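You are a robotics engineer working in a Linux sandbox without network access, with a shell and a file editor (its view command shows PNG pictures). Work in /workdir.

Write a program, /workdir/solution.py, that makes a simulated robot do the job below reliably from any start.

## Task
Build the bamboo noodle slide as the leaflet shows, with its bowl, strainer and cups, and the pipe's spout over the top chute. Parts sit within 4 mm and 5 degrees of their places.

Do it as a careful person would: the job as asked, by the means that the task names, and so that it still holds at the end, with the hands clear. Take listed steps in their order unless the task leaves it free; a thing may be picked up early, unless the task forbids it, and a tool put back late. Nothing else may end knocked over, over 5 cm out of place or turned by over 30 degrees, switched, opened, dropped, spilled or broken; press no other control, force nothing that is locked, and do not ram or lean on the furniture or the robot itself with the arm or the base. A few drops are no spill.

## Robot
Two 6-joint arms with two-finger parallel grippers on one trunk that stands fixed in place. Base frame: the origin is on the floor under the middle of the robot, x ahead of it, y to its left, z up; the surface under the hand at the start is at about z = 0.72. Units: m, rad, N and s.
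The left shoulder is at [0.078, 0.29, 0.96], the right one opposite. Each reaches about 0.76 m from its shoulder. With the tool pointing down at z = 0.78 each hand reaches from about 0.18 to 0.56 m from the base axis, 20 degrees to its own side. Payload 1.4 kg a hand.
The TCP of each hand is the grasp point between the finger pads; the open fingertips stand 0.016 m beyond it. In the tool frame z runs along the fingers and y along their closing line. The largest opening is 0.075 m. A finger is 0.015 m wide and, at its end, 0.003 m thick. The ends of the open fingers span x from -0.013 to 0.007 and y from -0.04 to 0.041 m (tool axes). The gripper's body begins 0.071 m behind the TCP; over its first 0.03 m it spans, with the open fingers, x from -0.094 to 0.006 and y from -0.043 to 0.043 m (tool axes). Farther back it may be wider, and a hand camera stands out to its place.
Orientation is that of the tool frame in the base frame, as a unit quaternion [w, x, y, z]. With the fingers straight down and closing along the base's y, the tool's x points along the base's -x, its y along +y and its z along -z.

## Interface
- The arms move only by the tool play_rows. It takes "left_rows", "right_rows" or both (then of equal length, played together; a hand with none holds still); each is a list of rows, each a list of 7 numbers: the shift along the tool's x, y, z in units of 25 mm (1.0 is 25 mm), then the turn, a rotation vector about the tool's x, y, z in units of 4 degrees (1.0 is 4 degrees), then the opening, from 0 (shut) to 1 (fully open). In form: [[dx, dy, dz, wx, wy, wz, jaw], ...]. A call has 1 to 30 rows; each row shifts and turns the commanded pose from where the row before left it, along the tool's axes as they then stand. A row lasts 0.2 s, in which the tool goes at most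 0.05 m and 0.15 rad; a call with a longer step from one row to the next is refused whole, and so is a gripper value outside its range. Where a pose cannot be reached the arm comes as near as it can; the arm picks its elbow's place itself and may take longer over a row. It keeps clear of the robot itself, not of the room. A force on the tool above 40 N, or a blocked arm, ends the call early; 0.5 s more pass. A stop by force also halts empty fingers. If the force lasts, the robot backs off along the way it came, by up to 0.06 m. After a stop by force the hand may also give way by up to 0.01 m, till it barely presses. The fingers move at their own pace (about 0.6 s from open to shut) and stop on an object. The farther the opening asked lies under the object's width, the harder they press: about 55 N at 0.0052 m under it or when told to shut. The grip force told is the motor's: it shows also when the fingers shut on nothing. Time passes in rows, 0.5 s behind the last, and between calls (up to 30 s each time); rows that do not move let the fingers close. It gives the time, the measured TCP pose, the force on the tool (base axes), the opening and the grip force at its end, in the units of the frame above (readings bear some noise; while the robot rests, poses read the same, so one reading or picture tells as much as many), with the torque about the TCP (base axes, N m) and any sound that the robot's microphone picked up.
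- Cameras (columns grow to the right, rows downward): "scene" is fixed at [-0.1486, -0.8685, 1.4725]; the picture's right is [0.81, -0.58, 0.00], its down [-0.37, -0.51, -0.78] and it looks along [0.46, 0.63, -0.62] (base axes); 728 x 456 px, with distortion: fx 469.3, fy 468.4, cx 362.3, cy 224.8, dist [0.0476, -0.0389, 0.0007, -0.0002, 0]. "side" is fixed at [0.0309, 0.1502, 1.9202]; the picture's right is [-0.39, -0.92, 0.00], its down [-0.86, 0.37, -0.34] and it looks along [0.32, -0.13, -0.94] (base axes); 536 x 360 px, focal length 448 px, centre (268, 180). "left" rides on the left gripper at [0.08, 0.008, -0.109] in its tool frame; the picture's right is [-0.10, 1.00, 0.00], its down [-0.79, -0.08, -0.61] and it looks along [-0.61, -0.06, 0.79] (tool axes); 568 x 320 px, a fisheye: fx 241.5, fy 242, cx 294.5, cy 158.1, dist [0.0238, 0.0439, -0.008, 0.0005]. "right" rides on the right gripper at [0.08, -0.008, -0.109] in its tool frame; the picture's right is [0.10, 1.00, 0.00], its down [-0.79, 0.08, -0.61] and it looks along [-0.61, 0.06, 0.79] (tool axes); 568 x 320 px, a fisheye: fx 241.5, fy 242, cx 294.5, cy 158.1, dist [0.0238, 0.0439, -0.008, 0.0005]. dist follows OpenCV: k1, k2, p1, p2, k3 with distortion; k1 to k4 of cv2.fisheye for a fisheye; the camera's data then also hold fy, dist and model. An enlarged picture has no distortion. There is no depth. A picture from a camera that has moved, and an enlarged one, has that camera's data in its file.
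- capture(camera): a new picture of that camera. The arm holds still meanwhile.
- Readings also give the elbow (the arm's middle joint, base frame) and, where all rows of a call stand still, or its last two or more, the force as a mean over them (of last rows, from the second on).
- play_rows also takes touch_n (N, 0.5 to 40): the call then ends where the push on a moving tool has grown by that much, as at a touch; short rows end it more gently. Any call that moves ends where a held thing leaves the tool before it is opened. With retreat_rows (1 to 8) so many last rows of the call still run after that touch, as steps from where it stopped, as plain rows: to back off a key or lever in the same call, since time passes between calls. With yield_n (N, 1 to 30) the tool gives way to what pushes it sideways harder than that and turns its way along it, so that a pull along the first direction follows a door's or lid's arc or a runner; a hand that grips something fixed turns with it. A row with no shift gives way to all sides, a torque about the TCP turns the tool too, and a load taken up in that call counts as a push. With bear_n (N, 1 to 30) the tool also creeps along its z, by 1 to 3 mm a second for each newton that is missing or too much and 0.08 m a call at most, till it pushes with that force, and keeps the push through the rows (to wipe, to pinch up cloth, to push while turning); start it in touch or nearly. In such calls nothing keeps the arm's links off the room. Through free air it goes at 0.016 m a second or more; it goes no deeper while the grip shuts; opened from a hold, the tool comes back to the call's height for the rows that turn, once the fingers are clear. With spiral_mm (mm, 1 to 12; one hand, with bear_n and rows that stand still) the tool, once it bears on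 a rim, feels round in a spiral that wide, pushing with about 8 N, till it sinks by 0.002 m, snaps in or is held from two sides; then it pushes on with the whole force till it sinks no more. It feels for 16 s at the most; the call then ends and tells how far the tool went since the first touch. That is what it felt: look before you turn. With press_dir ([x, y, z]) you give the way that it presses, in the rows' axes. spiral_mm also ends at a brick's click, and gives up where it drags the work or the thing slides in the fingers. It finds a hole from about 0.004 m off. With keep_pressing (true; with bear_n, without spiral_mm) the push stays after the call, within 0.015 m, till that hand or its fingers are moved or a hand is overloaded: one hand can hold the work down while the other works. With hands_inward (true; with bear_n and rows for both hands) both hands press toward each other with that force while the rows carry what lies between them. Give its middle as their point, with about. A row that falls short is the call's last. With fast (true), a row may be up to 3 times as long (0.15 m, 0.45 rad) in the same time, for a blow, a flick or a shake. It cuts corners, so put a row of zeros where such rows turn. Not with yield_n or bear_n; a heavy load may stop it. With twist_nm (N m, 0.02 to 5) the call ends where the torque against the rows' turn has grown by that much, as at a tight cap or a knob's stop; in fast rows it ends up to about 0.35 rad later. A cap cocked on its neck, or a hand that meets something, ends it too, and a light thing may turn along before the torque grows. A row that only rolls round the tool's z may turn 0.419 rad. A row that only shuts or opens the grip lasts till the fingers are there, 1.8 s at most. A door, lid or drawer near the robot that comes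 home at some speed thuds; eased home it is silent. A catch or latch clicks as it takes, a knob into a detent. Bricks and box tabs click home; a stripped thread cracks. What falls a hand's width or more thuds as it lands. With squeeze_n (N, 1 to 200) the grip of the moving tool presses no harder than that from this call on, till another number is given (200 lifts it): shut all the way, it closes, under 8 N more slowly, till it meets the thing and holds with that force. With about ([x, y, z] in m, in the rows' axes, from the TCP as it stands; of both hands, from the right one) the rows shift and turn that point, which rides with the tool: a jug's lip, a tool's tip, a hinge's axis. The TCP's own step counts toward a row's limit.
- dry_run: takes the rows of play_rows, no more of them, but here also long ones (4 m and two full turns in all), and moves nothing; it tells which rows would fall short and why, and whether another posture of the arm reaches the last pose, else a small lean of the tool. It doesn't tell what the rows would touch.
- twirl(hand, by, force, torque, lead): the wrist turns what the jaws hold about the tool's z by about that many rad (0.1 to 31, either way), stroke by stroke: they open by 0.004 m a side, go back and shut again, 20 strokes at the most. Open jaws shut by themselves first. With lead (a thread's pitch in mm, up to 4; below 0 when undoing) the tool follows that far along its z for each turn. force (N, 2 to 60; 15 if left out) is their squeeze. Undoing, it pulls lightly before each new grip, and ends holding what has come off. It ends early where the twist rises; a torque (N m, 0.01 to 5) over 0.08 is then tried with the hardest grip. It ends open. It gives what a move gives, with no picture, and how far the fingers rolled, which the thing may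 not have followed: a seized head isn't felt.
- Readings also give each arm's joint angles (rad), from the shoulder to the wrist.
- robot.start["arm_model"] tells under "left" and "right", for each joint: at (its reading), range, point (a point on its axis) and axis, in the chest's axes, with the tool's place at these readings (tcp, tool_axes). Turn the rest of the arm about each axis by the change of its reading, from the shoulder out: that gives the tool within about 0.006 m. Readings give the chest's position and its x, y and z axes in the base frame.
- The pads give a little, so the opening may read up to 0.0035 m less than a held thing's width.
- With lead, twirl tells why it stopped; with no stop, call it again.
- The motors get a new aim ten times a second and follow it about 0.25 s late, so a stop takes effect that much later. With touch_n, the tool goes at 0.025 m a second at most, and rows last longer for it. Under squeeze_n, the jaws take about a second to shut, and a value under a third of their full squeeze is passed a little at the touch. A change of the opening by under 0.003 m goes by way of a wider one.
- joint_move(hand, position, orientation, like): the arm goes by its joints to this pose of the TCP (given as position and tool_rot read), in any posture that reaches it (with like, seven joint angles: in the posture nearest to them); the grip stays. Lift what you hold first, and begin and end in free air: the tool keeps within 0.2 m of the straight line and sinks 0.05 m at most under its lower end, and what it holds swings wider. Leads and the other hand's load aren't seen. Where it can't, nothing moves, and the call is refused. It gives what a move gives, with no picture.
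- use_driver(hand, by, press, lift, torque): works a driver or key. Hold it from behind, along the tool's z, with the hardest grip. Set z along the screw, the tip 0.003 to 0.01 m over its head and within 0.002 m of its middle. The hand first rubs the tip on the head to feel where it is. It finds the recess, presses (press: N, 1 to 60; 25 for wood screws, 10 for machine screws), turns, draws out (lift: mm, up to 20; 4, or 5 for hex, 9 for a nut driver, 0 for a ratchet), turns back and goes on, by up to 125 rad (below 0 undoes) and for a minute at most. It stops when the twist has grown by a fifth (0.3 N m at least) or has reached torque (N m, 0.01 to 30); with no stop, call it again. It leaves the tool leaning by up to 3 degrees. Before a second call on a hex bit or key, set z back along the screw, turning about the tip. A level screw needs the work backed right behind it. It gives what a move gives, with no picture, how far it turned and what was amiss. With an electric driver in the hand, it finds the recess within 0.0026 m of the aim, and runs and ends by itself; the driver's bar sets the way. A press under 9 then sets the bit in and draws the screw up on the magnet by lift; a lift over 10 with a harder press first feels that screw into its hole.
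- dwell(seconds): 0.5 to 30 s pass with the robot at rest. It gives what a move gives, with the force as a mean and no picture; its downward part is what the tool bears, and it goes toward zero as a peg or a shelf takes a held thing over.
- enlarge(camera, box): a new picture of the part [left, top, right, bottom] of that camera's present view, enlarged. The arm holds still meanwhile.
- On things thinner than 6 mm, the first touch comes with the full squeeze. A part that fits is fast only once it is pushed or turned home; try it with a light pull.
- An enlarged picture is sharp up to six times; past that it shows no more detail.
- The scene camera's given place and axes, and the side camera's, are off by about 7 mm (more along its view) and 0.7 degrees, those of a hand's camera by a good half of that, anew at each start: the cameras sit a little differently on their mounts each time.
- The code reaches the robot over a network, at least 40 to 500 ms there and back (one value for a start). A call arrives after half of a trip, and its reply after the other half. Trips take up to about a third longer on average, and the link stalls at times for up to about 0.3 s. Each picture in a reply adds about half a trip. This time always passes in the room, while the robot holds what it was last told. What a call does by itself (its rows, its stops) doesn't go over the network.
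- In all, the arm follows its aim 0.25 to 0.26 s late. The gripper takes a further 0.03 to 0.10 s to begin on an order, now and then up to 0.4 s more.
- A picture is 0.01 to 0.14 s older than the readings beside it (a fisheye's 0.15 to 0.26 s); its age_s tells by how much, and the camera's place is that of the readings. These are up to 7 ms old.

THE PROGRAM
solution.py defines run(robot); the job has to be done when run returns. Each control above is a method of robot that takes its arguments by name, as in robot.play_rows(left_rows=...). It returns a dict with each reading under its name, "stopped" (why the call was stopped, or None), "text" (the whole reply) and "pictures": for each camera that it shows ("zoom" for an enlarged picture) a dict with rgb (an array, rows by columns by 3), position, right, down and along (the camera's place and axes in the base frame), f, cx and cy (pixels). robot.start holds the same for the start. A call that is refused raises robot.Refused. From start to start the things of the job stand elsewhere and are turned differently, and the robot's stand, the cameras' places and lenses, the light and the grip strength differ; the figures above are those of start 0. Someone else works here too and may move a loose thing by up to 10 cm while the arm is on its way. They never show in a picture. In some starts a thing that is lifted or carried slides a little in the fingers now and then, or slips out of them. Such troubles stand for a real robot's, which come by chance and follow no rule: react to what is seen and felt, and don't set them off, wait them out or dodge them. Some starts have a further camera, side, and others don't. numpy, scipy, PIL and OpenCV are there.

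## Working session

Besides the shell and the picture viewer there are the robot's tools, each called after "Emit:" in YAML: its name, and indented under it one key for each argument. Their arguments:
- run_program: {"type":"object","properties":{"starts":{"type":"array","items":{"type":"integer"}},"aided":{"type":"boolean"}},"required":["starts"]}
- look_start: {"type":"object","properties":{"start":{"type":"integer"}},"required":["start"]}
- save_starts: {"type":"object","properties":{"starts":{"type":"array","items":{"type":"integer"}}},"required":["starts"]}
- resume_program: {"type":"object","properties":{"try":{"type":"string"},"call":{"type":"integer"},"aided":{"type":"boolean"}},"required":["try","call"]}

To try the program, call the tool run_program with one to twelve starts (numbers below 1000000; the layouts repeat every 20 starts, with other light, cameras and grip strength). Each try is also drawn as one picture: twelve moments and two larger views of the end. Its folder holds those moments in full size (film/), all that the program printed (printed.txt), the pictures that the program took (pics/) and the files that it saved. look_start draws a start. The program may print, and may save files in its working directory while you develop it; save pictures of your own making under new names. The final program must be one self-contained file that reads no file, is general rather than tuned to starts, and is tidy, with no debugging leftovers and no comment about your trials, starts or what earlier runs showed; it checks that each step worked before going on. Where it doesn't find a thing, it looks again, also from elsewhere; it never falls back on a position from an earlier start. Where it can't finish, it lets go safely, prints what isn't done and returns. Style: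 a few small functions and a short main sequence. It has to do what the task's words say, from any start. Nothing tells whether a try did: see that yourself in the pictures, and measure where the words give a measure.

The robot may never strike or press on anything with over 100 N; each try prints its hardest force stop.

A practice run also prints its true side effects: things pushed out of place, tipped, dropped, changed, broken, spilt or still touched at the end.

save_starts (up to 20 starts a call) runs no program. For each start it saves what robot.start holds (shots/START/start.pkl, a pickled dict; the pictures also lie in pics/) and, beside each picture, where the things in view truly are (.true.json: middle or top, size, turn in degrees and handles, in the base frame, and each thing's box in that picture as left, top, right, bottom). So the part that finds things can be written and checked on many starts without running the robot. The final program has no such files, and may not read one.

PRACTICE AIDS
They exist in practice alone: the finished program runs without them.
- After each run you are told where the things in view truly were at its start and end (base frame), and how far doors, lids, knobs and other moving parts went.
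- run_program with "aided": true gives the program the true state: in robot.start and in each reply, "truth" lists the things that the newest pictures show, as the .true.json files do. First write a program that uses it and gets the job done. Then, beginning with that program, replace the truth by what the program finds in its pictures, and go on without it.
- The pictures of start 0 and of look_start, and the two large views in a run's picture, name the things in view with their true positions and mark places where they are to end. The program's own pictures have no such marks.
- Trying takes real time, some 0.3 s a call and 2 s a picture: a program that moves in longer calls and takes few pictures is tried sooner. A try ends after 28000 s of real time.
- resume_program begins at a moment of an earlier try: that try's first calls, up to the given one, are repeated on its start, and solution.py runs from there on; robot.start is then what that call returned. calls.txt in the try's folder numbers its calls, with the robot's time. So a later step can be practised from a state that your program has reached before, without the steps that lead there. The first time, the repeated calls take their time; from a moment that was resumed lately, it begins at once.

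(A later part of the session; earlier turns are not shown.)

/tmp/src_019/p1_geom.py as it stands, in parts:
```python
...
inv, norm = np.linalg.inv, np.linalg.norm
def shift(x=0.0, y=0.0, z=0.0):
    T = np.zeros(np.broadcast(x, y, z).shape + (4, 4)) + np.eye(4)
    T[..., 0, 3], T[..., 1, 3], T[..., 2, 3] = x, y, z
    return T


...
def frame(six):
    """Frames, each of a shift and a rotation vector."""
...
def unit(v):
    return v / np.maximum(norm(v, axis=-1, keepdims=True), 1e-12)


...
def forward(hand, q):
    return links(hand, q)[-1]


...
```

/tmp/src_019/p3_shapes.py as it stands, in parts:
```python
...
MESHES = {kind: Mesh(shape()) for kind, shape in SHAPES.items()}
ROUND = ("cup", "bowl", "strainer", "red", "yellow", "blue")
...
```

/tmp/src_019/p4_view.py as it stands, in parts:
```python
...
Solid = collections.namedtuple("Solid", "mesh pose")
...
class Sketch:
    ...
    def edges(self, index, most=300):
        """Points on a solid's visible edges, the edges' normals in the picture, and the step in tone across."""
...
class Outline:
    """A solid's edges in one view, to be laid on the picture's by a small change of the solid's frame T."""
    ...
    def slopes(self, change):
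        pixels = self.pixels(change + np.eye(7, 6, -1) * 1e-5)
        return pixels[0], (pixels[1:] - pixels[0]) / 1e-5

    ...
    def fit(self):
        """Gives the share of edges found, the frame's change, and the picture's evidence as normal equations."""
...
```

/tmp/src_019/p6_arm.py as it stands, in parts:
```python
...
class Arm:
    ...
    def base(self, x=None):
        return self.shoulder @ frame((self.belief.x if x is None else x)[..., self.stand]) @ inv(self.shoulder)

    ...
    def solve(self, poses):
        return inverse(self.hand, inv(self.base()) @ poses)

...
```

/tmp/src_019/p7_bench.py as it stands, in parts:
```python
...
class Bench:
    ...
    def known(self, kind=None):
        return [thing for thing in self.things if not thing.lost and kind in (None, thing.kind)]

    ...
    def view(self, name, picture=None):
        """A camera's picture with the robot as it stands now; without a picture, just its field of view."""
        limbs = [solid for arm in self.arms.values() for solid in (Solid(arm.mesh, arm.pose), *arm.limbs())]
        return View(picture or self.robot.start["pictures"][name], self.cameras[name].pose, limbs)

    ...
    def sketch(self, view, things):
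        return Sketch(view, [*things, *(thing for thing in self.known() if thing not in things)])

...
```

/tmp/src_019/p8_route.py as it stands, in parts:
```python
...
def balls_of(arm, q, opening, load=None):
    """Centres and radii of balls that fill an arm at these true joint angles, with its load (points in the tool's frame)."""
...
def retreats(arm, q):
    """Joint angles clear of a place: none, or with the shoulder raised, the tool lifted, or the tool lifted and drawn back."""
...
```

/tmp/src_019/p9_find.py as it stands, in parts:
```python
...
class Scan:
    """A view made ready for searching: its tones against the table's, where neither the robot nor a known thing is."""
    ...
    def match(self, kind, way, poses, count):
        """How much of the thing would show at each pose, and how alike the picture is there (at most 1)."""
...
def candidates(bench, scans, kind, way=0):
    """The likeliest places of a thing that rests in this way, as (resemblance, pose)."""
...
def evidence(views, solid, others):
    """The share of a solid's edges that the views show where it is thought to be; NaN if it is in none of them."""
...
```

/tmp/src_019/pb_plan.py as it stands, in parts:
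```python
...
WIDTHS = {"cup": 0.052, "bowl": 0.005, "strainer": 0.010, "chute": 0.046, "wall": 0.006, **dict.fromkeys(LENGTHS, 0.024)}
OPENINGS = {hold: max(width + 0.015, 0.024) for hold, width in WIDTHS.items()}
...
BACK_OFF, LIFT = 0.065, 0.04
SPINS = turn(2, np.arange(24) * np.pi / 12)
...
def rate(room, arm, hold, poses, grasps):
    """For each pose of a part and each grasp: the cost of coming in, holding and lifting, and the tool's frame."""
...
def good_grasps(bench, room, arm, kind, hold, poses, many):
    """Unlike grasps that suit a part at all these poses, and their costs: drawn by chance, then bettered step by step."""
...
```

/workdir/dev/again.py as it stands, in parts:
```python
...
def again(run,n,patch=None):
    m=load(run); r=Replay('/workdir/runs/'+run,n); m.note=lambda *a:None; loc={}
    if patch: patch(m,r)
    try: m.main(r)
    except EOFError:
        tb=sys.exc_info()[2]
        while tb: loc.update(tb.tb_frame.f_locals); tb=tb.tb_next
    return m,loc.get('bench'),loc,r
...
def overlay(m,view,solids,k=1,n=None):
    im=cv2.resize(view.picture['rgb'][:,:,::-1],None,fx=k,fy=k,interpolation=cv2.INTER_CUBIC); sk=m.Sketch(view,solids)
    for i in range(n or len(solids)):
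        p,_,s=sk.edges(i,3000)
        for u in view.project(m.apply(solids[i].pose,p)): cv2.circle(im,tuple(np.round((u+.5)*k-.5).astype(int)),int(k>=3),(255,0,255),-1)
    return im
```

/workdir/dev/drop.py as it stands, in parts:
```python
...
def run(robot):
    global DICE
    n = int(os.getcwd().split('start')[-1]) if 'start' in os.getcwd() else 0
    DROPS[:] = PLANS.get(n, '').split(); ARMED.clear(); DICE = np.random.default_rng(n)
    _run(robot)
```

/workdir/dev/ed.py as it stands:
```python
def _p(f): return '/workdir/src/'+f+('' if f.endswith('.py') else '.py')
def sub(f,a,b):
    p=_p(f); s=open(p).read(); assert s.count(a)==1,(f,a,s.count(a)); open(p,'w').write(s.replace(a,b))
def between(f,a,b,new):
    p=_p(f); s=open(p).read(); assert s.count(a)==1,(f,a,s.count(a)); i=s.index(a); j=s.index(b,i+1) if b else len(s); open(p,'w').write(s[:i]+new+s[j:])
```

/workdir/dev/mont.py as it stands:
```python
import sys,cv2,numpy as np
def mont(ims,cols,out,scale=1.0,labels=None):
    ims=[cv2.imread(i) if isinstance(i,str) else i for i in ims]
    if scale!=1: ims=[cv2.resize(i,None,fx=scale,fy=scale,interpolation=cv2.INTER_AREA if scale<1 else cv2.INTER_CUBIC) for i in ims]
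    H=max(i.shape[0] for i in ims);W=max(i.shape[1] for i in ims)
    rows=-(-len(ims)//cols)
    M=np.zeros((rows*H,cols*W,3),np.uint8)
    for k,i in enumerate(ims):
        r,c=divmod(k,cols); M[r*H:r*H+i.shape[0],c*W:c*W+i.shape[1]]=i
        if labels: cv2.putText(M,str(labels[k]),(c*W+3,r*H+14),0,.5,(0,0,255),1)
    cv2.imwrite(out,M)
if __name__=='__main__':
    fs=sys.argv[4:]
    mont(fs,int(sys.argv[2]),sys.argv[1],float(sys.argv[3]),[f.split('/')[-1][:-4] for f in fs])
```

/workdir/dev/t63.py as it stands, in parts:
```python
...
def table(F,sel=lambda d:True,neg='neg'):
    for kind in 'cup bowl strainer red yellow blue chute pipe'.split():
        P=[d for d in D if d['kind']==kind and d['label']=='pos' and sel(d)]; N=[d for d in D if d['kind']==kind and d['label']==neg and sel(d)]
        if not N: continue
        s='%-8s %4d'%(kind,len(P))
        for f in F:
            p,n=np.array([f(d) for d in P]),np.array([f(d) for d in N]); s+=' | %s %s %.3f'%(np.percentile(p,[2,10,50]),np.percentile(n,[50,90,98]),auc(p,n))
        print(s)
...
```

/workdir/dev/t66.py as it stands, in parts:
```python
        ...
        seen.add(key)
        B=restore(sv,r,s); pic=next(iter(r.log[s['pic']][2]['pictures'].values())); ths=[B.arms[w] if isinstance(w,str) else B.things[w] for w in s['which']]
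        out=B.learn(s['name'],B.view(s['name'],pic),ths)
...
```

View /workdir/runs/019_start310/film.png

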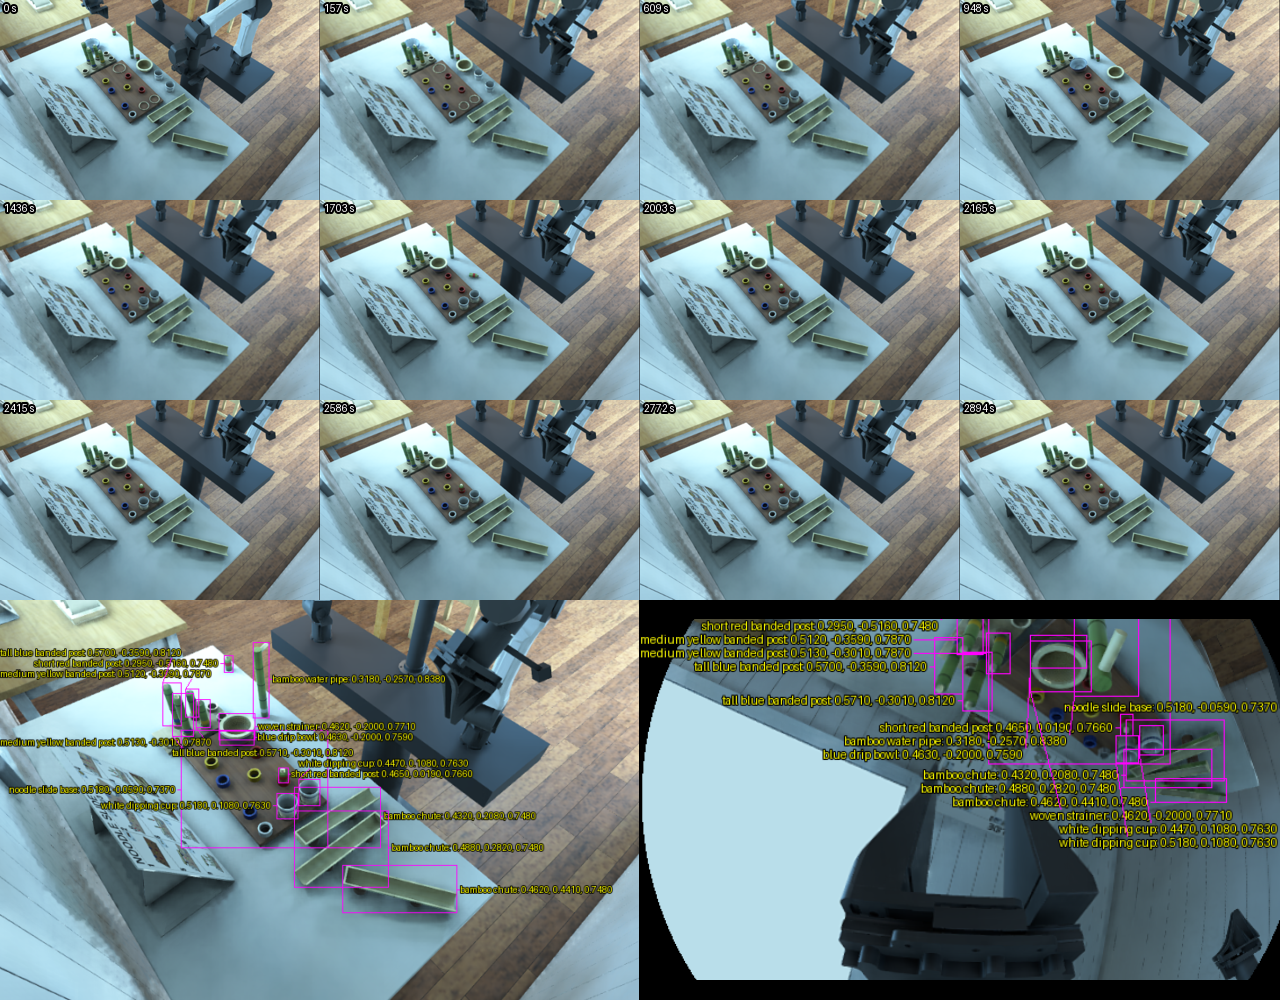

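```bash
cd /workdir/dev; export OMP_NUM_THREADS=1; cat > t67.py <<'E'
from again import *
m,b,loc,r=again('019_start310',30)
views=loc['views']; print(len(views), b.table.min_bound,b.table.max_bound, b.table.find_simplex([.295,-.516]))
print(b.table.points[np.unique(b.table.convex_hull)])
T=m.shift(.299,-.516,.72)
scans=[m.Scan(v,b.known()) for v in views]
for s in scans: print(s.match('red',0,T[None],160), m.evidence([s.view],m.Solid(m.MESHES['red'],T),b.known()))
for sc,p in m.candidates(b,scans,'red'): print(sc,p[:3,3],m.evidence(views,m.Solid(m.MESHES['red'],p),b.known()))
ims=[overlay(m,v,[m.Solid(m.MESHES['red'],T)]) for v in views]
cv2.imwrite('/tmp/v.png',np.vstack([np.hstack([cv2.resize(i,(480,280)) for i in (ims+ims)[k:k+3]]) for k in range(0,len(ims),3)]))
E
time python t67.py
```

```text
12 [ 0.15 -0.82] [0.83 0.66] -1
[[ 0.15  0.42]
 [ 0.15  0.44]
 [ 0.15  0.46]
 [ 0.15  0.48]
 [ 0.15  0.5 ]
 [ 0.15  0.52]
 [ 0.15  0.54]
 [ 0.15  0.56]
 [ 0.15  0.58]
 [ 0.15  0.6 ]
 [ 0.15  0.62]
 [ 0.15  0.64]
 [ 0.15  0.66]
 [ 0.17 -0.34]
 [ 0.17  0.66]
 [ 0.19  0.66]
 [ 0.21  0.66]
 [ 0.23  0.66]
 [ 0.25  0.66]
 [ 0.27 -0.44]
 [ 0.27  0.66]
 [ 0.29  0.66]
 [ 0.31  0.66]
 [ 0.33  0.66]
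 [ 0.35  0.66]
 [ 0.37  0.66]
 [ 0.39  0.66]
 [ 0.41  0.66]
 [ 0.43  0.66]
 [ 0.45  0.66]
 [ 0.47  0.66]
 [ 0.49  0.66]
 [ 0.51  0.66]
 [ 0.53  0.66]
 [ 0.55  0.66]
 [ 0.57  0.66]
 [ 0.59  0.66]
 [ 0.61  0.66]
 [ 0.63  0.66]
 [ 0.65  0.66]
 [ 0.67  0.66]
 [ 0.69  0.66]
 [ 0.71  0.66]
 [ 0.73  0.66]
 [ 0.75  0.66]
 [ 0.77 -0.82]
 [ 0.77  0.66]
 [ 0.79 -0.82]
 [ 0.79  0.66]
 [ 0.81 -0.82]
 [ 0.81  0.66]
 [ 0.83 -0.8 ]
 [ 0.83 -0.78]
 [ 0.83 -0.76]
 [ 0.83 -0.74]
 [ 0.83 -0.72]
 [ 0.83 -0.7 ]
 [ 0.83 -0.68]
 [ 0.83 -0.66]
 [ 0.83 -0.64]
 [ 0.83 -0.62]
 [ 0.83 -0.6 ]
 [ 0.83 -0.58]
 [ 0.83 -0.56]
 [ 0.83 -0.54]
 [ 0.83 -0.52]
 [ 0.83 -0.5 ]
 [ 0.83 -0.48]
 [ 0.83 -0.46]
 [ 0.83 -0.44]
 [ 0.83 -0.42]
 [ 0.83 -0.4 ]
 [ 0.83 -0.38]
 [ 0.83 -0.36]
 [ 0.83 -0.34]
 [ 0.83 -0.32]
 [ 0.83 -0.3 ]
 [ 0.83 -0.28]
 [ 0.83 -0.26]
 [ 0.83 -0.24]
 [ 0.83 -0.22]
 [ 0.83 -0.2 ]
 [ 0.83 -0.18]
 [ 0.83 -0.16]
 [ 0.83 -0.14]
 [ 0.83 -0.12]
 [ 0.83 -0.1 ]
 [ 0.83 -0.08]
 [ 0.83 -0.06]
 [ 0.83 -0.04]
 [ 0.83 -0.02]
 [ 0.83  0.  ]
 [ 0.83  0.02]
 [ 0.83  0.04]
 [ 0.83  0.06]
 [ 0.83  0.08]
 [ 0.83  0.1 ]
 [ 0.83  0.12]
 [ 0.83  0.14]
 [ 0.83  0.16]
 [ 0.83  0.18]
 [ 0.83  0.2 ]
 [ 0.83  0.22]
 [ 0.83  0.24]
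 [ 0.83  0.26]
 [ 0.83  0.28]
 [ 0.83  0.3 ]
 [ 0.83  0.32]
 [ 0.83  0.34]
 [ 0.83  0.36]
 [ 0.83  0.38]
 [ 0.83  0.4 ]
 [ 0.83  0.42]
 [ 0.83  0.44]
 [ 0.83  0.46]
 [ 0.83  0.48]
 [ 0.83  0.5 ]
 [ 0.83  0.52]
 [ 0.83  0.54]
 [ 0.83  0.56]
 [ 0.83  0.58]
 [ 0.83  0.6 ]
 [ 0.83  0.62]
 [ 0.83  0.64]
 [ 0.83  0.66]]
(array([1.]), array([0.458])) 0.574299
(array([1.]), array([0.3257])) 0.49049678
(array([1.]), array([0.6258])) 0.62609774
(array([0.]), array([0.])) nan
(array([1.]), array([0.6928])) 0.46933997
(array([1.]), array([0.7759])) 0.6135881
(array([1.]), array([0.7004])) 0.74398154
(array([0.1609]), array([0.8456])) 0.6446048
(array([1.]), array([0.8007])) 0.688879
(array([0.7366]), array([0.8284])) 0.6668138
(array([1.]), array([0.8139])) 0.68394035
(array([0.]), array([0.])) nan
0.44897329869322705 [ 0.2322 -0.0759  0.72  ] 0.14757467836816957
0.4467078736416332 [ 0.2342 -0.1049  0.72  ] 0.17794835024436712
0.44216766868892654 [ 0.8316 -0.8262  0.72  ] 0.10470689973421764
0.4412880576092724 [ 0.2358 -0.1285  0.72  ] 0.16921175419800202
0.40545557585261544 [ 0.7742 -0.818   0.72  ] 0.10179476084445864
real	1m13.952s
user	1m13.245s
sys	0m1.011s
```

View /tmp/v.png

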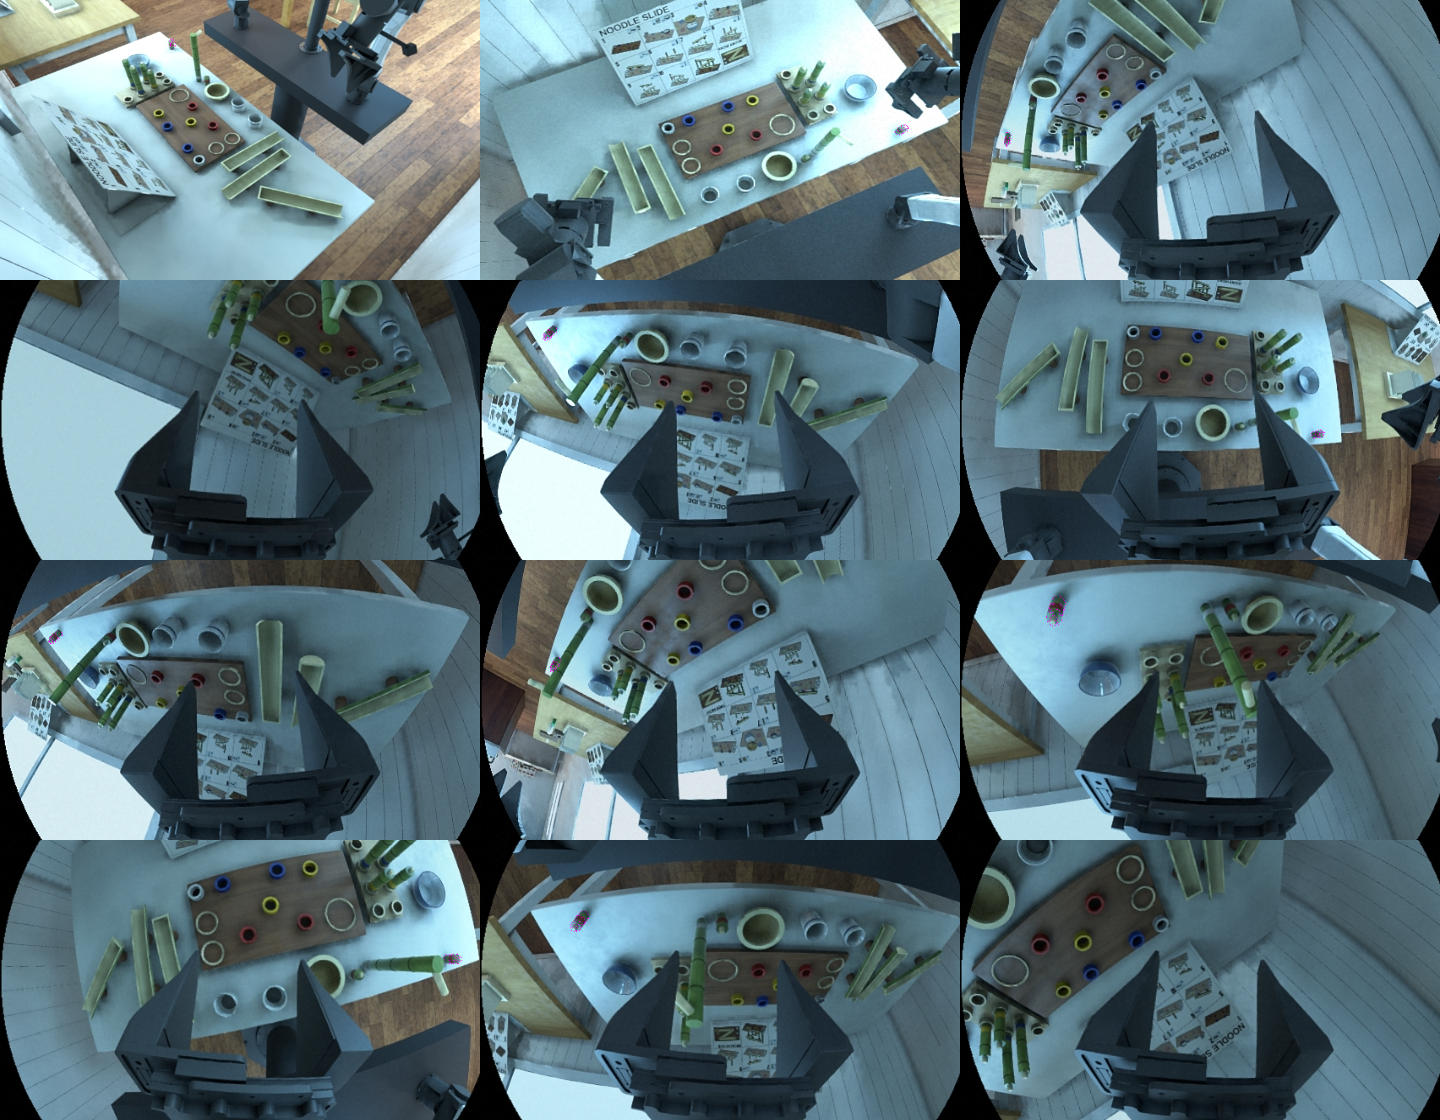

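```bash
cd /workdir; ls runs/019_start304/film; python - <<'E'
import cv2,glob,numpy as np
ims=[]
for s in (304,305,315,308):
    im=cv2.imread(f'runs/019_start{s}/film.png'); ims.append(im[600:1000,:640])
cv2.imwrite('/tmp/v.png',np.vstack([np.hstack(ims[:2]),np.hstack(ims[2:])]))
f=sorted(glob.glob('runs/019_start304/pics/*.png')); print(len(f),f[40:60])
E
grep -v " see " runs/019_start304/notes.txt | sed -n '/DROP/,$p' | head -40 | cut -c1-150
```

```text
00_0s.png
01_33s.png
02_134s.png
03_195s.png
04_296s.png
05_426s.png
06_678s.png
07_863s.png
08_964s.png
09_1131s.png
10_1301s.png
11_1438s.png
259 ['runs/019_start304/pics/084_left.png', 'runs/019_start304/pics/086_left.png', 'runs/019_start304/pics/090_right.png', 'runs/019_start304/pics/094_right.png', 'runs/019_start304/pics/096_right.png', 'runs/019_start304/pics/099_right.png', 'runs/019_start304/pics/101_scene.png', 'runs/019_start304/pics/102_side.png', 'runs/019_start304/pics/103_left.png', 'runs/019_start304/pics/104_right.png', 'runs/019_start304/pics/106_left.png', 'runs/019_start304/pics/108_left.png', 'runs/019_start304/pics/111_left.png', 'runs/019_start304/pics/113_left.png', 'runs/019_start304/pics/116_right.png', 'runs/019_start304/pics/119_right.png', 'runs/019_start304/pics/121_right.png', 'runs/019_start304/pics/123_right.png', 'runs/019_start304/pics/128_left.png', 'runs/019_start304/pics/130_left.png']
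41 147s DROP cup 4 [0.396 0.08  0.759]
42 148s SETBACK the left arm was stopped: forced drop
50 152s sighted cup [ 0.325 -0.335  0.741] 0.0958 0.0404
51 152s sighted cup [ 0.318 -0.313  0.741] 0.0958 0.0398
52 152s sighted cup [ 0.326 -0.339  0.741] 0.0958 0.0869
52 152s sought 0 cup True
57 169s sought 1 cup True
80 236s sought 2 cup True
102 309s sought 3 cup True
102 309s move cup left 1.43 cup [-2.1 -2.2 44.4 | 68.6 -157.3 5.4] True
108 351s at grasp [-0.1 -1.2 -0.7 | 0.2 0.0 0.0]
109 352s gap 0.0494
112 355s in hand cup 2 5 0.58 0.57 0.54 0.42 0.22 0.576
112 355s slid [-0.3 -0.9 1.1 | -1.0 -0.1 -0.5]
116 360s in hand cup 2 5 0.64 0.63 0.57 0.24 0.23 0.641
116 360s slid [0.3 0.3 -0.3 | 0.2 -0.1 -0.2]
118 364s ran up cup [1.3 -0.1 14.6 | -0.0 -0.1 -0.0] [0. 0.]
119 366s lowered cup [1.1 0.4 3.1 | 0.2 -0.1 0.0] [-0.4  0.6  4.1]
120 373s stirred cup [-1.2 -1.1 -1.8 | -0.0 0.5 0.0] [-6.7  1.   0.9]
121 373s seen down cup [-1.7 -0.0 -1.5 | -0.0 0.7 0.0]
124 377s released cup [-1.3 -0.7 0.4 | 0.3 0.1 -0.0]
128 377s sought 0 cup True
133 393s sought 1 cup True
158 461s sought 2 cup True
181 543s sought 3 cup True
181 543s SETBACK no hand can bring a cup
185 543s sought 0 cup True
189 543s sought 1 cup True
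213 648s sought 2 cup True
235 734s sought 3 cup True
235 734s SETBACK no hand can bring a cup
239 734s sought 0 cup True
243 734s sought 1 cup True
265 833s sought 2 cup True
287 912s sought 3 cup True
287 912s SETBACK no hand can bring a cup
291 912s sought 0 cup True
295 912s sought 1 cup True
317 1012s sought 2 cup True
340 1094s sought 3 cup True
```

View /tmp/v.png

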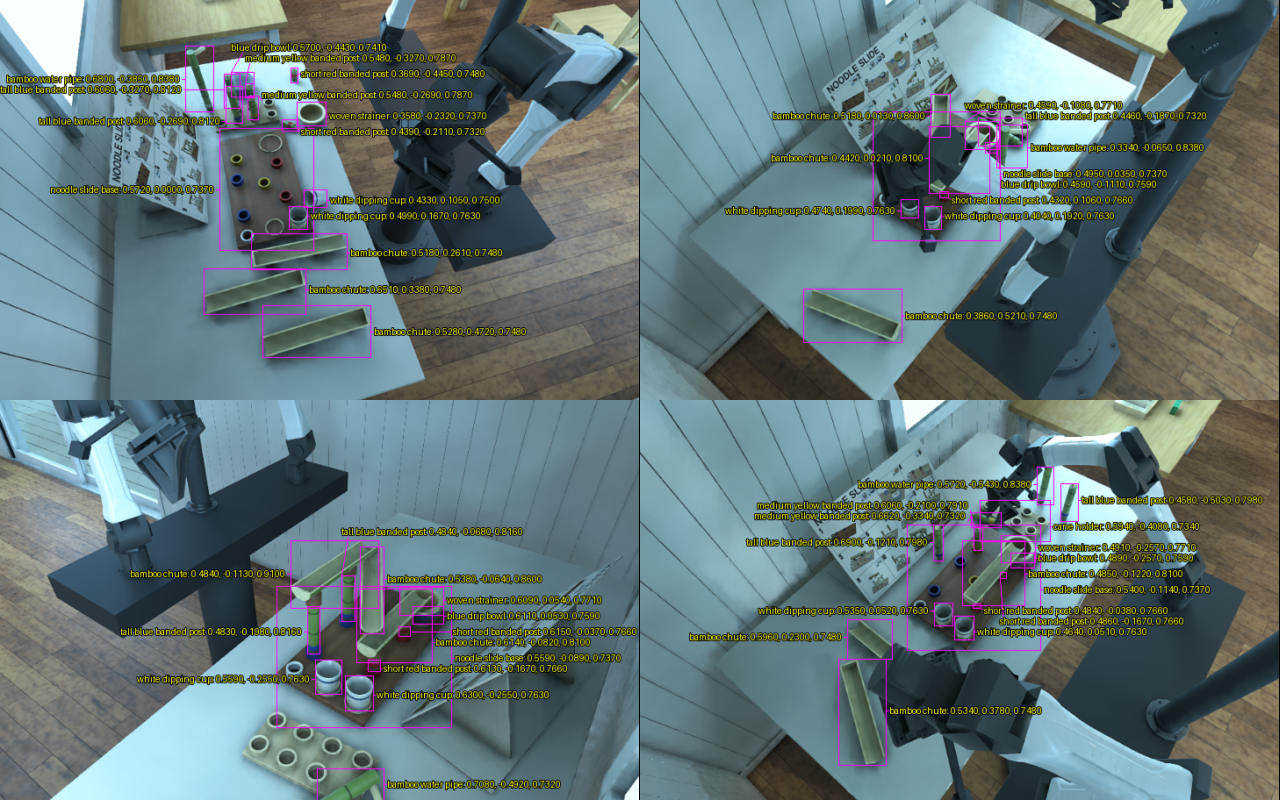

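```bash
cd /workdir; cat dev/t62.py; for d in runs/01[789]_*; do [ -f $d/notes.txt ] && awk -v d=${d##*/} '$3=="move"{k=$4; h=$7; n=0} $3=="slid"{n++; gsub(/[][|]/,""); s=sqrt($4*$4+$5*$5+$6*$6); if(s>5) printf "%s %s %s look%d %s %s %s | %s %s %s\n", d,$1,h,n,$4,$5,$6,$7,$8,$9} /held thing left/{print d,$1,h,"OUT"}' $d/notes.txt; done
```

```text
import glob,re,numpy as np,collections
np.set_printoptions(precision=1,suppress=True,linewidth=170)
D=collections.defaultdict(list)
for f in glob.glob('/workdir/runs/01[78]_*/notes.txt'):
    for l in open(f):
        m=re.search(r'in hand (\w+) (\d)',l)
        if m: kind,n=m[1],int(m[2])
        if ' move ' in l: wall=' wall ' in l
        m=re.search(r'slid \[(.*)\]',l)
        if m: D['wall' if wall and kind=='chute' else kind,n>1].append(list(map(float,m[1].replace('|','').split())))
for k,v in sorted(D.items()): v=np.abs(v); print(k,len(v),np.median(v,0),np.percentile(v,90,axis=0),v.max(0))
017_start102 381 [-40.7 OUT
017_start104 476 [-47.4 look1 -1.6 5.6 2.8 | 7.0 0.2 -6.9
017_start105 121 [40.4 look2 8.1 -1.9 1.6 | -1.6 -0.5 -8.5
017_start105 422 [-27.6 look1 -5.7 -0.9 3.4 | -3.3 0.4 1.3
017_start105 427 [-27.6 look2 5.7 0.5 -2.7 | 4.1 -0.1 -2.0
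017_start107 102 [-40.3 look2 6.8 -1.8 -0.3 | -0.3 -0.5 -8.1
017_start107 409 [-59.3 OUT
017_start113 439 [-44.2 OUT
017_start113 465 [-13.3 look1 0.9 -1.6 5.7 | 0.1 -1.8 -0.7
017_start115 370 [-16.0 look2 -1.0 -5.9 0.2 | -1.6 6.3 -3.1
017_start117 173 [30.0 look1 3.2 -0.9 4.1 | 1.1 -1.6 1.4
017_start118 129 [-40.3 look2 7.6 -1.5 -2.0 | -0.9 -0.2 -8.6
018_start200 264 yellow look1 -4.1 0.9 8.6 | 0.2 -0.6 -0.4
018_start203 308 chute OUT
018_start207 102 bowl look2 5.1 -1.1 -0.3 | -0.2 -0.5 -6.1
018_start208 43 cup look2 -5.1 0.4 5.9 | 0.3 -0.8 -0.3
018_start208 103 bowl look2 7.2 -0.1 0.8 | -1.2 -0.7 7.7
018_start208 259 chute OUT
018_start208 499 wall look1 0.5 7.9 1.7 | 2.3 0.3 -3.2
018_start211 471 wall look1 -4.8 2.6 0.8 | 4.8 -0.1 -5.1
018_start213 430 pipe look1 11.3 -0.1 15.5 | -0.0 -2.0 -1.1
018_start214 332 wall look1 -2.4 9.2 2.3 | 2.8 -0.4 -2.7
018_start214 519 wall look1 0.5 -6.9 1.3 | -6.3 0.1 -2.8
018_start216 405 wall look1 -1.7 6.5 -0.4 | 4.9 -0.9 -2.1
018_start216 451 pipe look1 -13.2 2.3 10.1 | -0.2 0.8 -0.6
019_start300 124 bowl look2 5.3 -1.4 0.4 | -0.1 -0.7 -6.4
019_start300 382 blue look1 4.9 -0.4 13.1 | 0.5 -0.1 -0.4
019_start305 336 wall look2 -2.4 -5.3 -1.5 | 2.9 -2.3 -0.5
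019_start306 441 wall look1 -3.6 6.7 -0.5 | 5.8 -0.7 -0.8
019_start312 39 cup look1 -1.8 -4.3 5.6 | -0.2 -0.0 0.3
019_start312 145 bowl look2 8.1 -1.1 -1.5 | -1.0 -1.8 -9.2
019_start312 499 wall look1 -3.6 -3.8 4.1 | 0.6 0.3 -0.1
019_start315 359 chute look2 -3.1 1.8 3.5 | -0.2 0.2 -0.1
019_start318 137 bowl look2 6.3 -1.0 -2.0 | -0.7 -0.3 -6.8
019_start318 549 pipe look1 30.9 -2.3 10.1 | -4.7 0.7 -2.0
019_start319 143 bowl look2 1.3 -3.1 6.1 | -0.7 3.0 3.1
```

```bash
cd /workdir/dev; cat > e2.py <<'E'
from ed import *
between('pb_plan','def rate(','def good_grasps(','''def rate(room, arm, hold, poses, grasps):
    """For each pose of a part and each grasp: the cost of coming in, holding and lifting, and the tool's frame."""
    tools = poses[:, None, None] @ (SPINS if hold in ROUND else SPINS[:1])[:, None] @ grasps
    stages = tools, tools @ shift(z=-0.4 * BACK_OFF), tools @ shift(z=-BACK_OFF), shift(z=LIFT) @ tools
    q = np.array([arm.solve(stage) for stage in stages])
    slack = arm.slack(q).min(0)
    comfort = np.where(slack > 0.01, np.inf, -np.inf)
    for stage, gaps in (0, OPENINGS), (1, OPENINGS), (2, OPENINGS), (3, WIDTHS), (0, WIDTHS):
        free = comfort > 0
        comfort[free] = np.minimum(comfort[free], room.comfort(arm, q[stage, free], gaps[hold]))
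    costs = np.maximum(comfort, 0.25) ** -2 + 60 * np.maximum(0.25 - comfort, 0) + (0.12 / np.clip(slack, 0.01, 0.4)) ** 2
    return costs.min(1), np.take_along_axis(tools, costs.argmin(1)[:, None, :, None, None], 1)[:, 0]


''')
between('p8_route','    def comfort(','def retreats(','''    def comfort(self, arm, q, opening):
        """The least share that any part of the arm has of the room it should have: the more, the farther from the fingertips."""
        if len(q) > 1000:
            return np.concatenate([self.comfort(arm, half, opening) for half in np.array_split(q, 2)])
        centres, radii = balls_of(arm, q, opening)
        tool = (arm.base() @ forward(arm.hand, q))[:, None, :3, 3]
        return (self.gaps(arm, centres, radii)[0] / np.minimum(0.004 + 0.12 * norm(centres - tool, axis=-1), 0.03)).min(-1)


''')
E
PYTHONPATH=. python e2.py; cat > mem.py <<'E'
import subprocess,resource,sys
print(subprocess.run(sys.argv[1],shell=True,capture_output=True,text=True).stdout[-3000:], resource.getrusage(resource.RUSAGE_CHILDREN).ru_maxrss/1e3,'MB')
E
export OMP_NUM_THREADS=1; python mem.py 'python -m cProfile -s tottime t16.py 14 2>&1 | head -24'
```

```text
14 123s cup:l1.4 cup:l1.5 bow:r1.4 str:r4.6 red:r2.0(16s) red:r14.9_(44s) red:r4.6(13s) chu:l2.1(10s) yel:r2.0 yel:r3.0 wal:l2.7(8s) blu:r2.8 blu:r3.2 chu:r6.3(8s) pip:r6.2
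         1711040 function calls (1695528 primitive calls) in 123.734 seconds

   Ordered by: internal time

   ncalls  tottime  percall  cumtime  percall filename:lineno(function)
     1437   87.291    0.061   95.877    0.067 p8_route.py:35(free)
    58263    9.225    0.000    9.225    0.000 {method 'reduce' of 'numpy.ufunc' objects}
     1433    9.205    0.006  106.596    0.074 p8_route.py:41(gaps)
      216    8.306    0.038    8.498    0.039 pb_plan.py:35(pinches)
     4264    2.102    0.000    2.102    0.000 _methods.py:98(_clip)
    12874    1.295    0.000    1.319    0.000 p1_geom.py:55(apply)
     7758    0.810    0.000    6.197    0.001 _linalg.py:2623(norm)
      932    0.666    0.001    0.879    0.001 p1_geom.py:93(inverse)
1706/1160    0.551    0.000  111.435    0.096 p8_route.py:50(comfort)
    19771    0.515    0.000    0.554    0.000 p1_geom.py:30(turn)
     2936    0.451    0.000    0.952    0.000 p1_geom.py:78(links)
      117    0.363    0.003    0.363    0.003 {method 'argsort' of 'numpy.ndarray' objects}
     1487    0.321    0.000    2.153    0.001 p8_route.py:7(balls_of)
      232    0.264    0.001  113.482    0.489 pb_plan.py:66(rate)
      232    0.186    0.001    0.558    0.002 p6_arm.py:99(slack)
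      928    0.185    0.000    1.127    0.001 p6_arm.py:96(solve)
       21    0.122    0.006    0.253    0.012 p2_mesh.py:16(_find_edges)
     5808    0.121    0.000    0.129    0.000 p1_geom.py:42(frame)
 245.644 MB
```

```bash
cd /workdir; for s in 319:55:100 318:28:45 312:117:135 305:77:95 310:299:312; do IFS=: read n a b <<< $s; echo == $n; awk -v a=$a -v b=$b '$1>=a && $1<=b' runs/019_start$n/notes.txt | grep -vE "see .* (base|hand) " | cut -c1-120; done; cat dev/t60.py
```

```text
== 319
55 151s    see right
55 151s move cup left 1.51 cup [-0.7 2.8 44.3 | -106.6 -138.0 -6.5] True
59 166s    see left cup 0.55
61 170s    see left cup 0.32
62 170s    see left cup 0.28
62 170s SETBACK the cup is not where it was
66 170s sought 0 cup True
71 188s    see right
73 188s sighted cup [0.253 0.038 0.72 ] 1 0.611
73 188s sought 1 cup [0.253 0.038 0.72 ]
73 188s move cup left 1.5 cup [-0.8 2.8 44.3 | -106.2 -138.4 -6.3] True
76 198s    see left cup 0.59
78 202s    see left cup 0.32
79 202s    see left cup 0.26
79 202s SETBACK the cup is not where it was
83 202s    see right
84 202s sighted cup [0.254 0.038 0.72 ] 1 0.352
85 202s sighted cup [0.253 0.038 0.72 ] 1 0.347
87 202s sighted cup [ 0.786 -0.021  0.741] 0.0958 0.169
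87 202s sought 0 cup True
92 220s    see right
94 220s sighted cup [0.253 0.039 0.72 ] 1 0.703
94 220s sought 1 cup [0.253 0.039 0.72 ]
94 220s move cup left 1.51 cup [-0.7 2.5 44.0 | -110.1 -141.9 -0.4] True
97 231s    see left cup 0.52
99 234s    see left cup 0.30
== 318
28 64s sighted pipe [ 0.723 -0.401  0.72 ] 1 nan
28 64s sought 2 pipe [ 0.723 -0.401  0.72 ]
28 64s sighted bowl [ 0.492 -0.594  0.72 ] 1 nan
28 64s sought 2 bowl [ 0.492 -0.594  0.72 ]
28 64s sighted red [ 0.32  -0.467  0.72 ] 1 nan
28 64s sought 2 red [ 0.32  -0.467  0.72 ]
28 64s sighted red [ 0.343 -0.54   0.72 ] 1 nan
28 64s sought 2 red [ 0.343 -0.54   0.72 ]
28 64s sighted cup [ 0.403 -0.092  0.72 ] 1 nan
28 64s sought 2 cup [ 0.403 -0.092  0.72 ]
28 64s sighted cup [0.361 0.045 0.72 ] 1 nan
28 64s sought 2 cup [0.361 0.045 0.72 ]
28 64s move cup left 1.45 cup [-1.6 0.4 43.4 | 20.5 161.8 -3.1] True
31 121s    see left cup 0.13
33 121s    see scene cup 0.18
33 121s    see right cup 0.08
34 121s    see left cup 0.17
34 121s SETBACK the cup is not where it was
40 121s sighted cup [ 0.387 -0.013  0.72 ] 1 0.699
40 121s sought 0 cup [ 0.387 -0.013  0.72 ]
40 121s move cup left 1.46 cup [-1.2 -1.2 43.4 | -63.3 153.2 8.4] True
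43 133s    see left cup 0.62
45 137s    see left cup 0.48
== 312
117 250s move bowl right 1.43 bowl [-33.2 31.5 38.0 | 68.3 -165.8 13.7] True
120 260s    see right bowl 0.08
122 260s    see scene bowl 0.05
122 260s    see left bowl 0.11
123 260s    see right bowl 0.12
123 260s SETBACK the bowl is not where it was
129 260s sighted bowl [ 0.377 -0.566  0.72 ] 1 0.859
129 260s sought 0 bowl [ 0.377 -0.566  0.72 ]
129 260s move bowl right 1.43 bowl [-1.4 45.7 38.0 | -0.1 179.0 -12.5] True
132 270s    see right bowl 0.81
134 274s    see right bowl 0.78
135 276s at grasp [-2.6 -3.4 -2.6 | 0.4 -0.8 0.1]
== 305
77 218s    see right
77 218s move bowl right 1.43 bowl [44.5 -10.6 38.0 | -136.7 -104.6 4.5] True
81 236s    see right bowl 0.07
83 236s    see scene bowl 0.06
83 236s    see side bowl 0.08
84 236s    see right bowl 0.16
84 236s SETBACK the bowl is not where it was
88 236s    see right
90 236s sighted bowl [ 0.303 -0.493  0.72 ] 1 0.73
90 236s sought 0 bowl [ 0.303 -0.493  0.72 ]
90 236s move bowl right 1.43 bowl [33.3 -31.3 38.0 | -159.6 -66.2 5.4] True
93 251s    see right bowl 0.71
95 255s    see right bowl 0.68
== 310
299 823s sought 3 red True
299 823s move strainer right 4.26 strainer [-1.0 45.5 40.4 | -0.3 173.8 -6.1] True
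302 857s    see right strainer 0.81
304 861s    see right strainer 0.04
306 861s    see scene strainer 0.04
306 861s    see side strainer 0.06
307 861s    see right strainer 0.07
307 861s SETBACK the strainer is not where it was
311 861s    see right
from again import *
L=pickle.load(open('/workdir/runs/'+sys.argv[1]+'/log.pkl','rb')); a,b=int(sys.argv[2]),int(sys.argv[3]); last=None
for i in range(a,b):
    n,k,x=L[i]
    if isinstance(x,str): continue
    tr=x['truth']['things'] if isinstance(x['truth'],dict) else x['truth']
    s=[(t['centre'],t.get('yaw'),t['tilt']) for t in tr if sys.argv[4] in t['name']]
    if s!=last and s: print(i,n,x.get('time'),s)
    last=s or last
```

```bash
cd /workdir/dev; export OMP_NUM_THREADS=1; cat > t68.py <<'E'
from again import *
m,b,loc,r=again('019_start319',62)
th=loc['thing']; pic=r.log[61][2]['pictures']['left']; v=b.view('left',pic)
ims=[cv2.resize(pic['rgb'][:,:,::-1],None,fx=2,fy=2),overlay(m,v,[th,*[t for t in b.known() if t is not th]],2,1)]
cv2.imwrite('/tmp/v.png',np.vstack(ims))
sk=b.sketch(v,[th]); p,n,s=sk.edges(0); T,J=b.belief.between(b.cameras['left'],th,p.mean(0))
o=m.Outline(v,T,J@b.belief.P@J.T,p-p.mean(0),n,s); sh=m.Outline.share
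def share(self,found,change):
    across=(m.unit(self.slopes(change)[1][:3])*self.normals).sum(-1)**2+.02; print(found.mean(),across@found/across.sum(1),change); return sh(self,found,change)
m.Outline.share=share; o.fit()
E
python t68.py; awk '$1>=97 && $1<=112' ../runs/019_start319/notes.txt | cut -c1-100
```

```text
0.31590617 [0.2709 0.3525 0.3344] [ 0.0002  0.0004  0.0009  0.0023  0.0021 -0.0087]
97 231s    see left cup 0.52
99 234s    see left cup 0.30
101 234s    see scene cup 0.56
101 234s    see right cup 0.42
102 237s at grasp [-0.4 -0.1 -0.6 | -0.2 0.2 0.2]
103 239s gap 0.05
105 241s    see left cup 0.45
105 241s    see left cup 0.43
105 241s    see left cup 0.33
105 241s    see left cup 0.37
105 241s    see left cup 0.17
105 241s    see left cup 0.37
105 241s    see left cup 0.43
105 241s    see left cup 0.37
105 241s    see left cup 0.40
105 241s    see left cup 0.35
105 241s    see left cup 0.34
105 241s    see left cup 0.45
105 241s    see left cup 0.41
105 241s    see left cup 0.37
105 241s    see left cup 0.33
105 241s    see left cup 0.44
105 241s    see left cup 0.24
105 241s    see left cup 0.40
105 241s    see left cup 0.40
105 241s    see left cup 0.42
105 241s    see left cup 0.35
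105 241s    see left cup 0.24
105 241s    see left cup 0.36
105 241s    see left cup 0.34
105 241s    see left cup 0.36
105 241s    see left cup 0.46
105 241s    see left cup 0.38
105 241s    see left cup 0.44
105 241s    see left cup 0.35
105 241s    see left cup 0.37
105 241s    see left cup 0.40
105 241s    see left cup 0.37
105 241s    see left cup 0.30
105 241s    see left cup 0.41
105 241s    see left cup 0.37
105 241s in hand cup 1 35 0.45 0.43 0.29 0.33 0.13 0.446
105 241s    see left cup 0.43
105 241s slid [0.6 0.6 -1.3 | -0.4 0.2 -0.1]
111 252s    see left base 0.78
111 252s    see scene base 0.61
111 252s    see side base 0.82
111 252s    see left cup 0.59
111 252s    see scene cup 0.58
111 252s    see side cup 0.78
111 252s    see left cup 0.61
111 252s    see scene cup 0.59
111 252s    see side cup 0.77
111 252s    see left cup 0.63
111 252s    see scene cup 0.61
111 252s    see side cup 0.79
111 252s    see left cup 0.45
111 252s    see scene cup 0.58
111 252s    see side cup 0.78
111 252s    see left cup 0.32
111 252s    see scene cup 0.19
111 252s    see side cup 0.70
111 252s in hand cup 3 5 0.65 0.66 0.64 0.56 0.37 0.658
111 252s    see left cup 0.61
111 252s    see scene cup 0.58
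111 252s    see side cup 0.79
111 252s slid [-1.2 -1.0 3.2 | -0.1 -0.1 -0.0]
```

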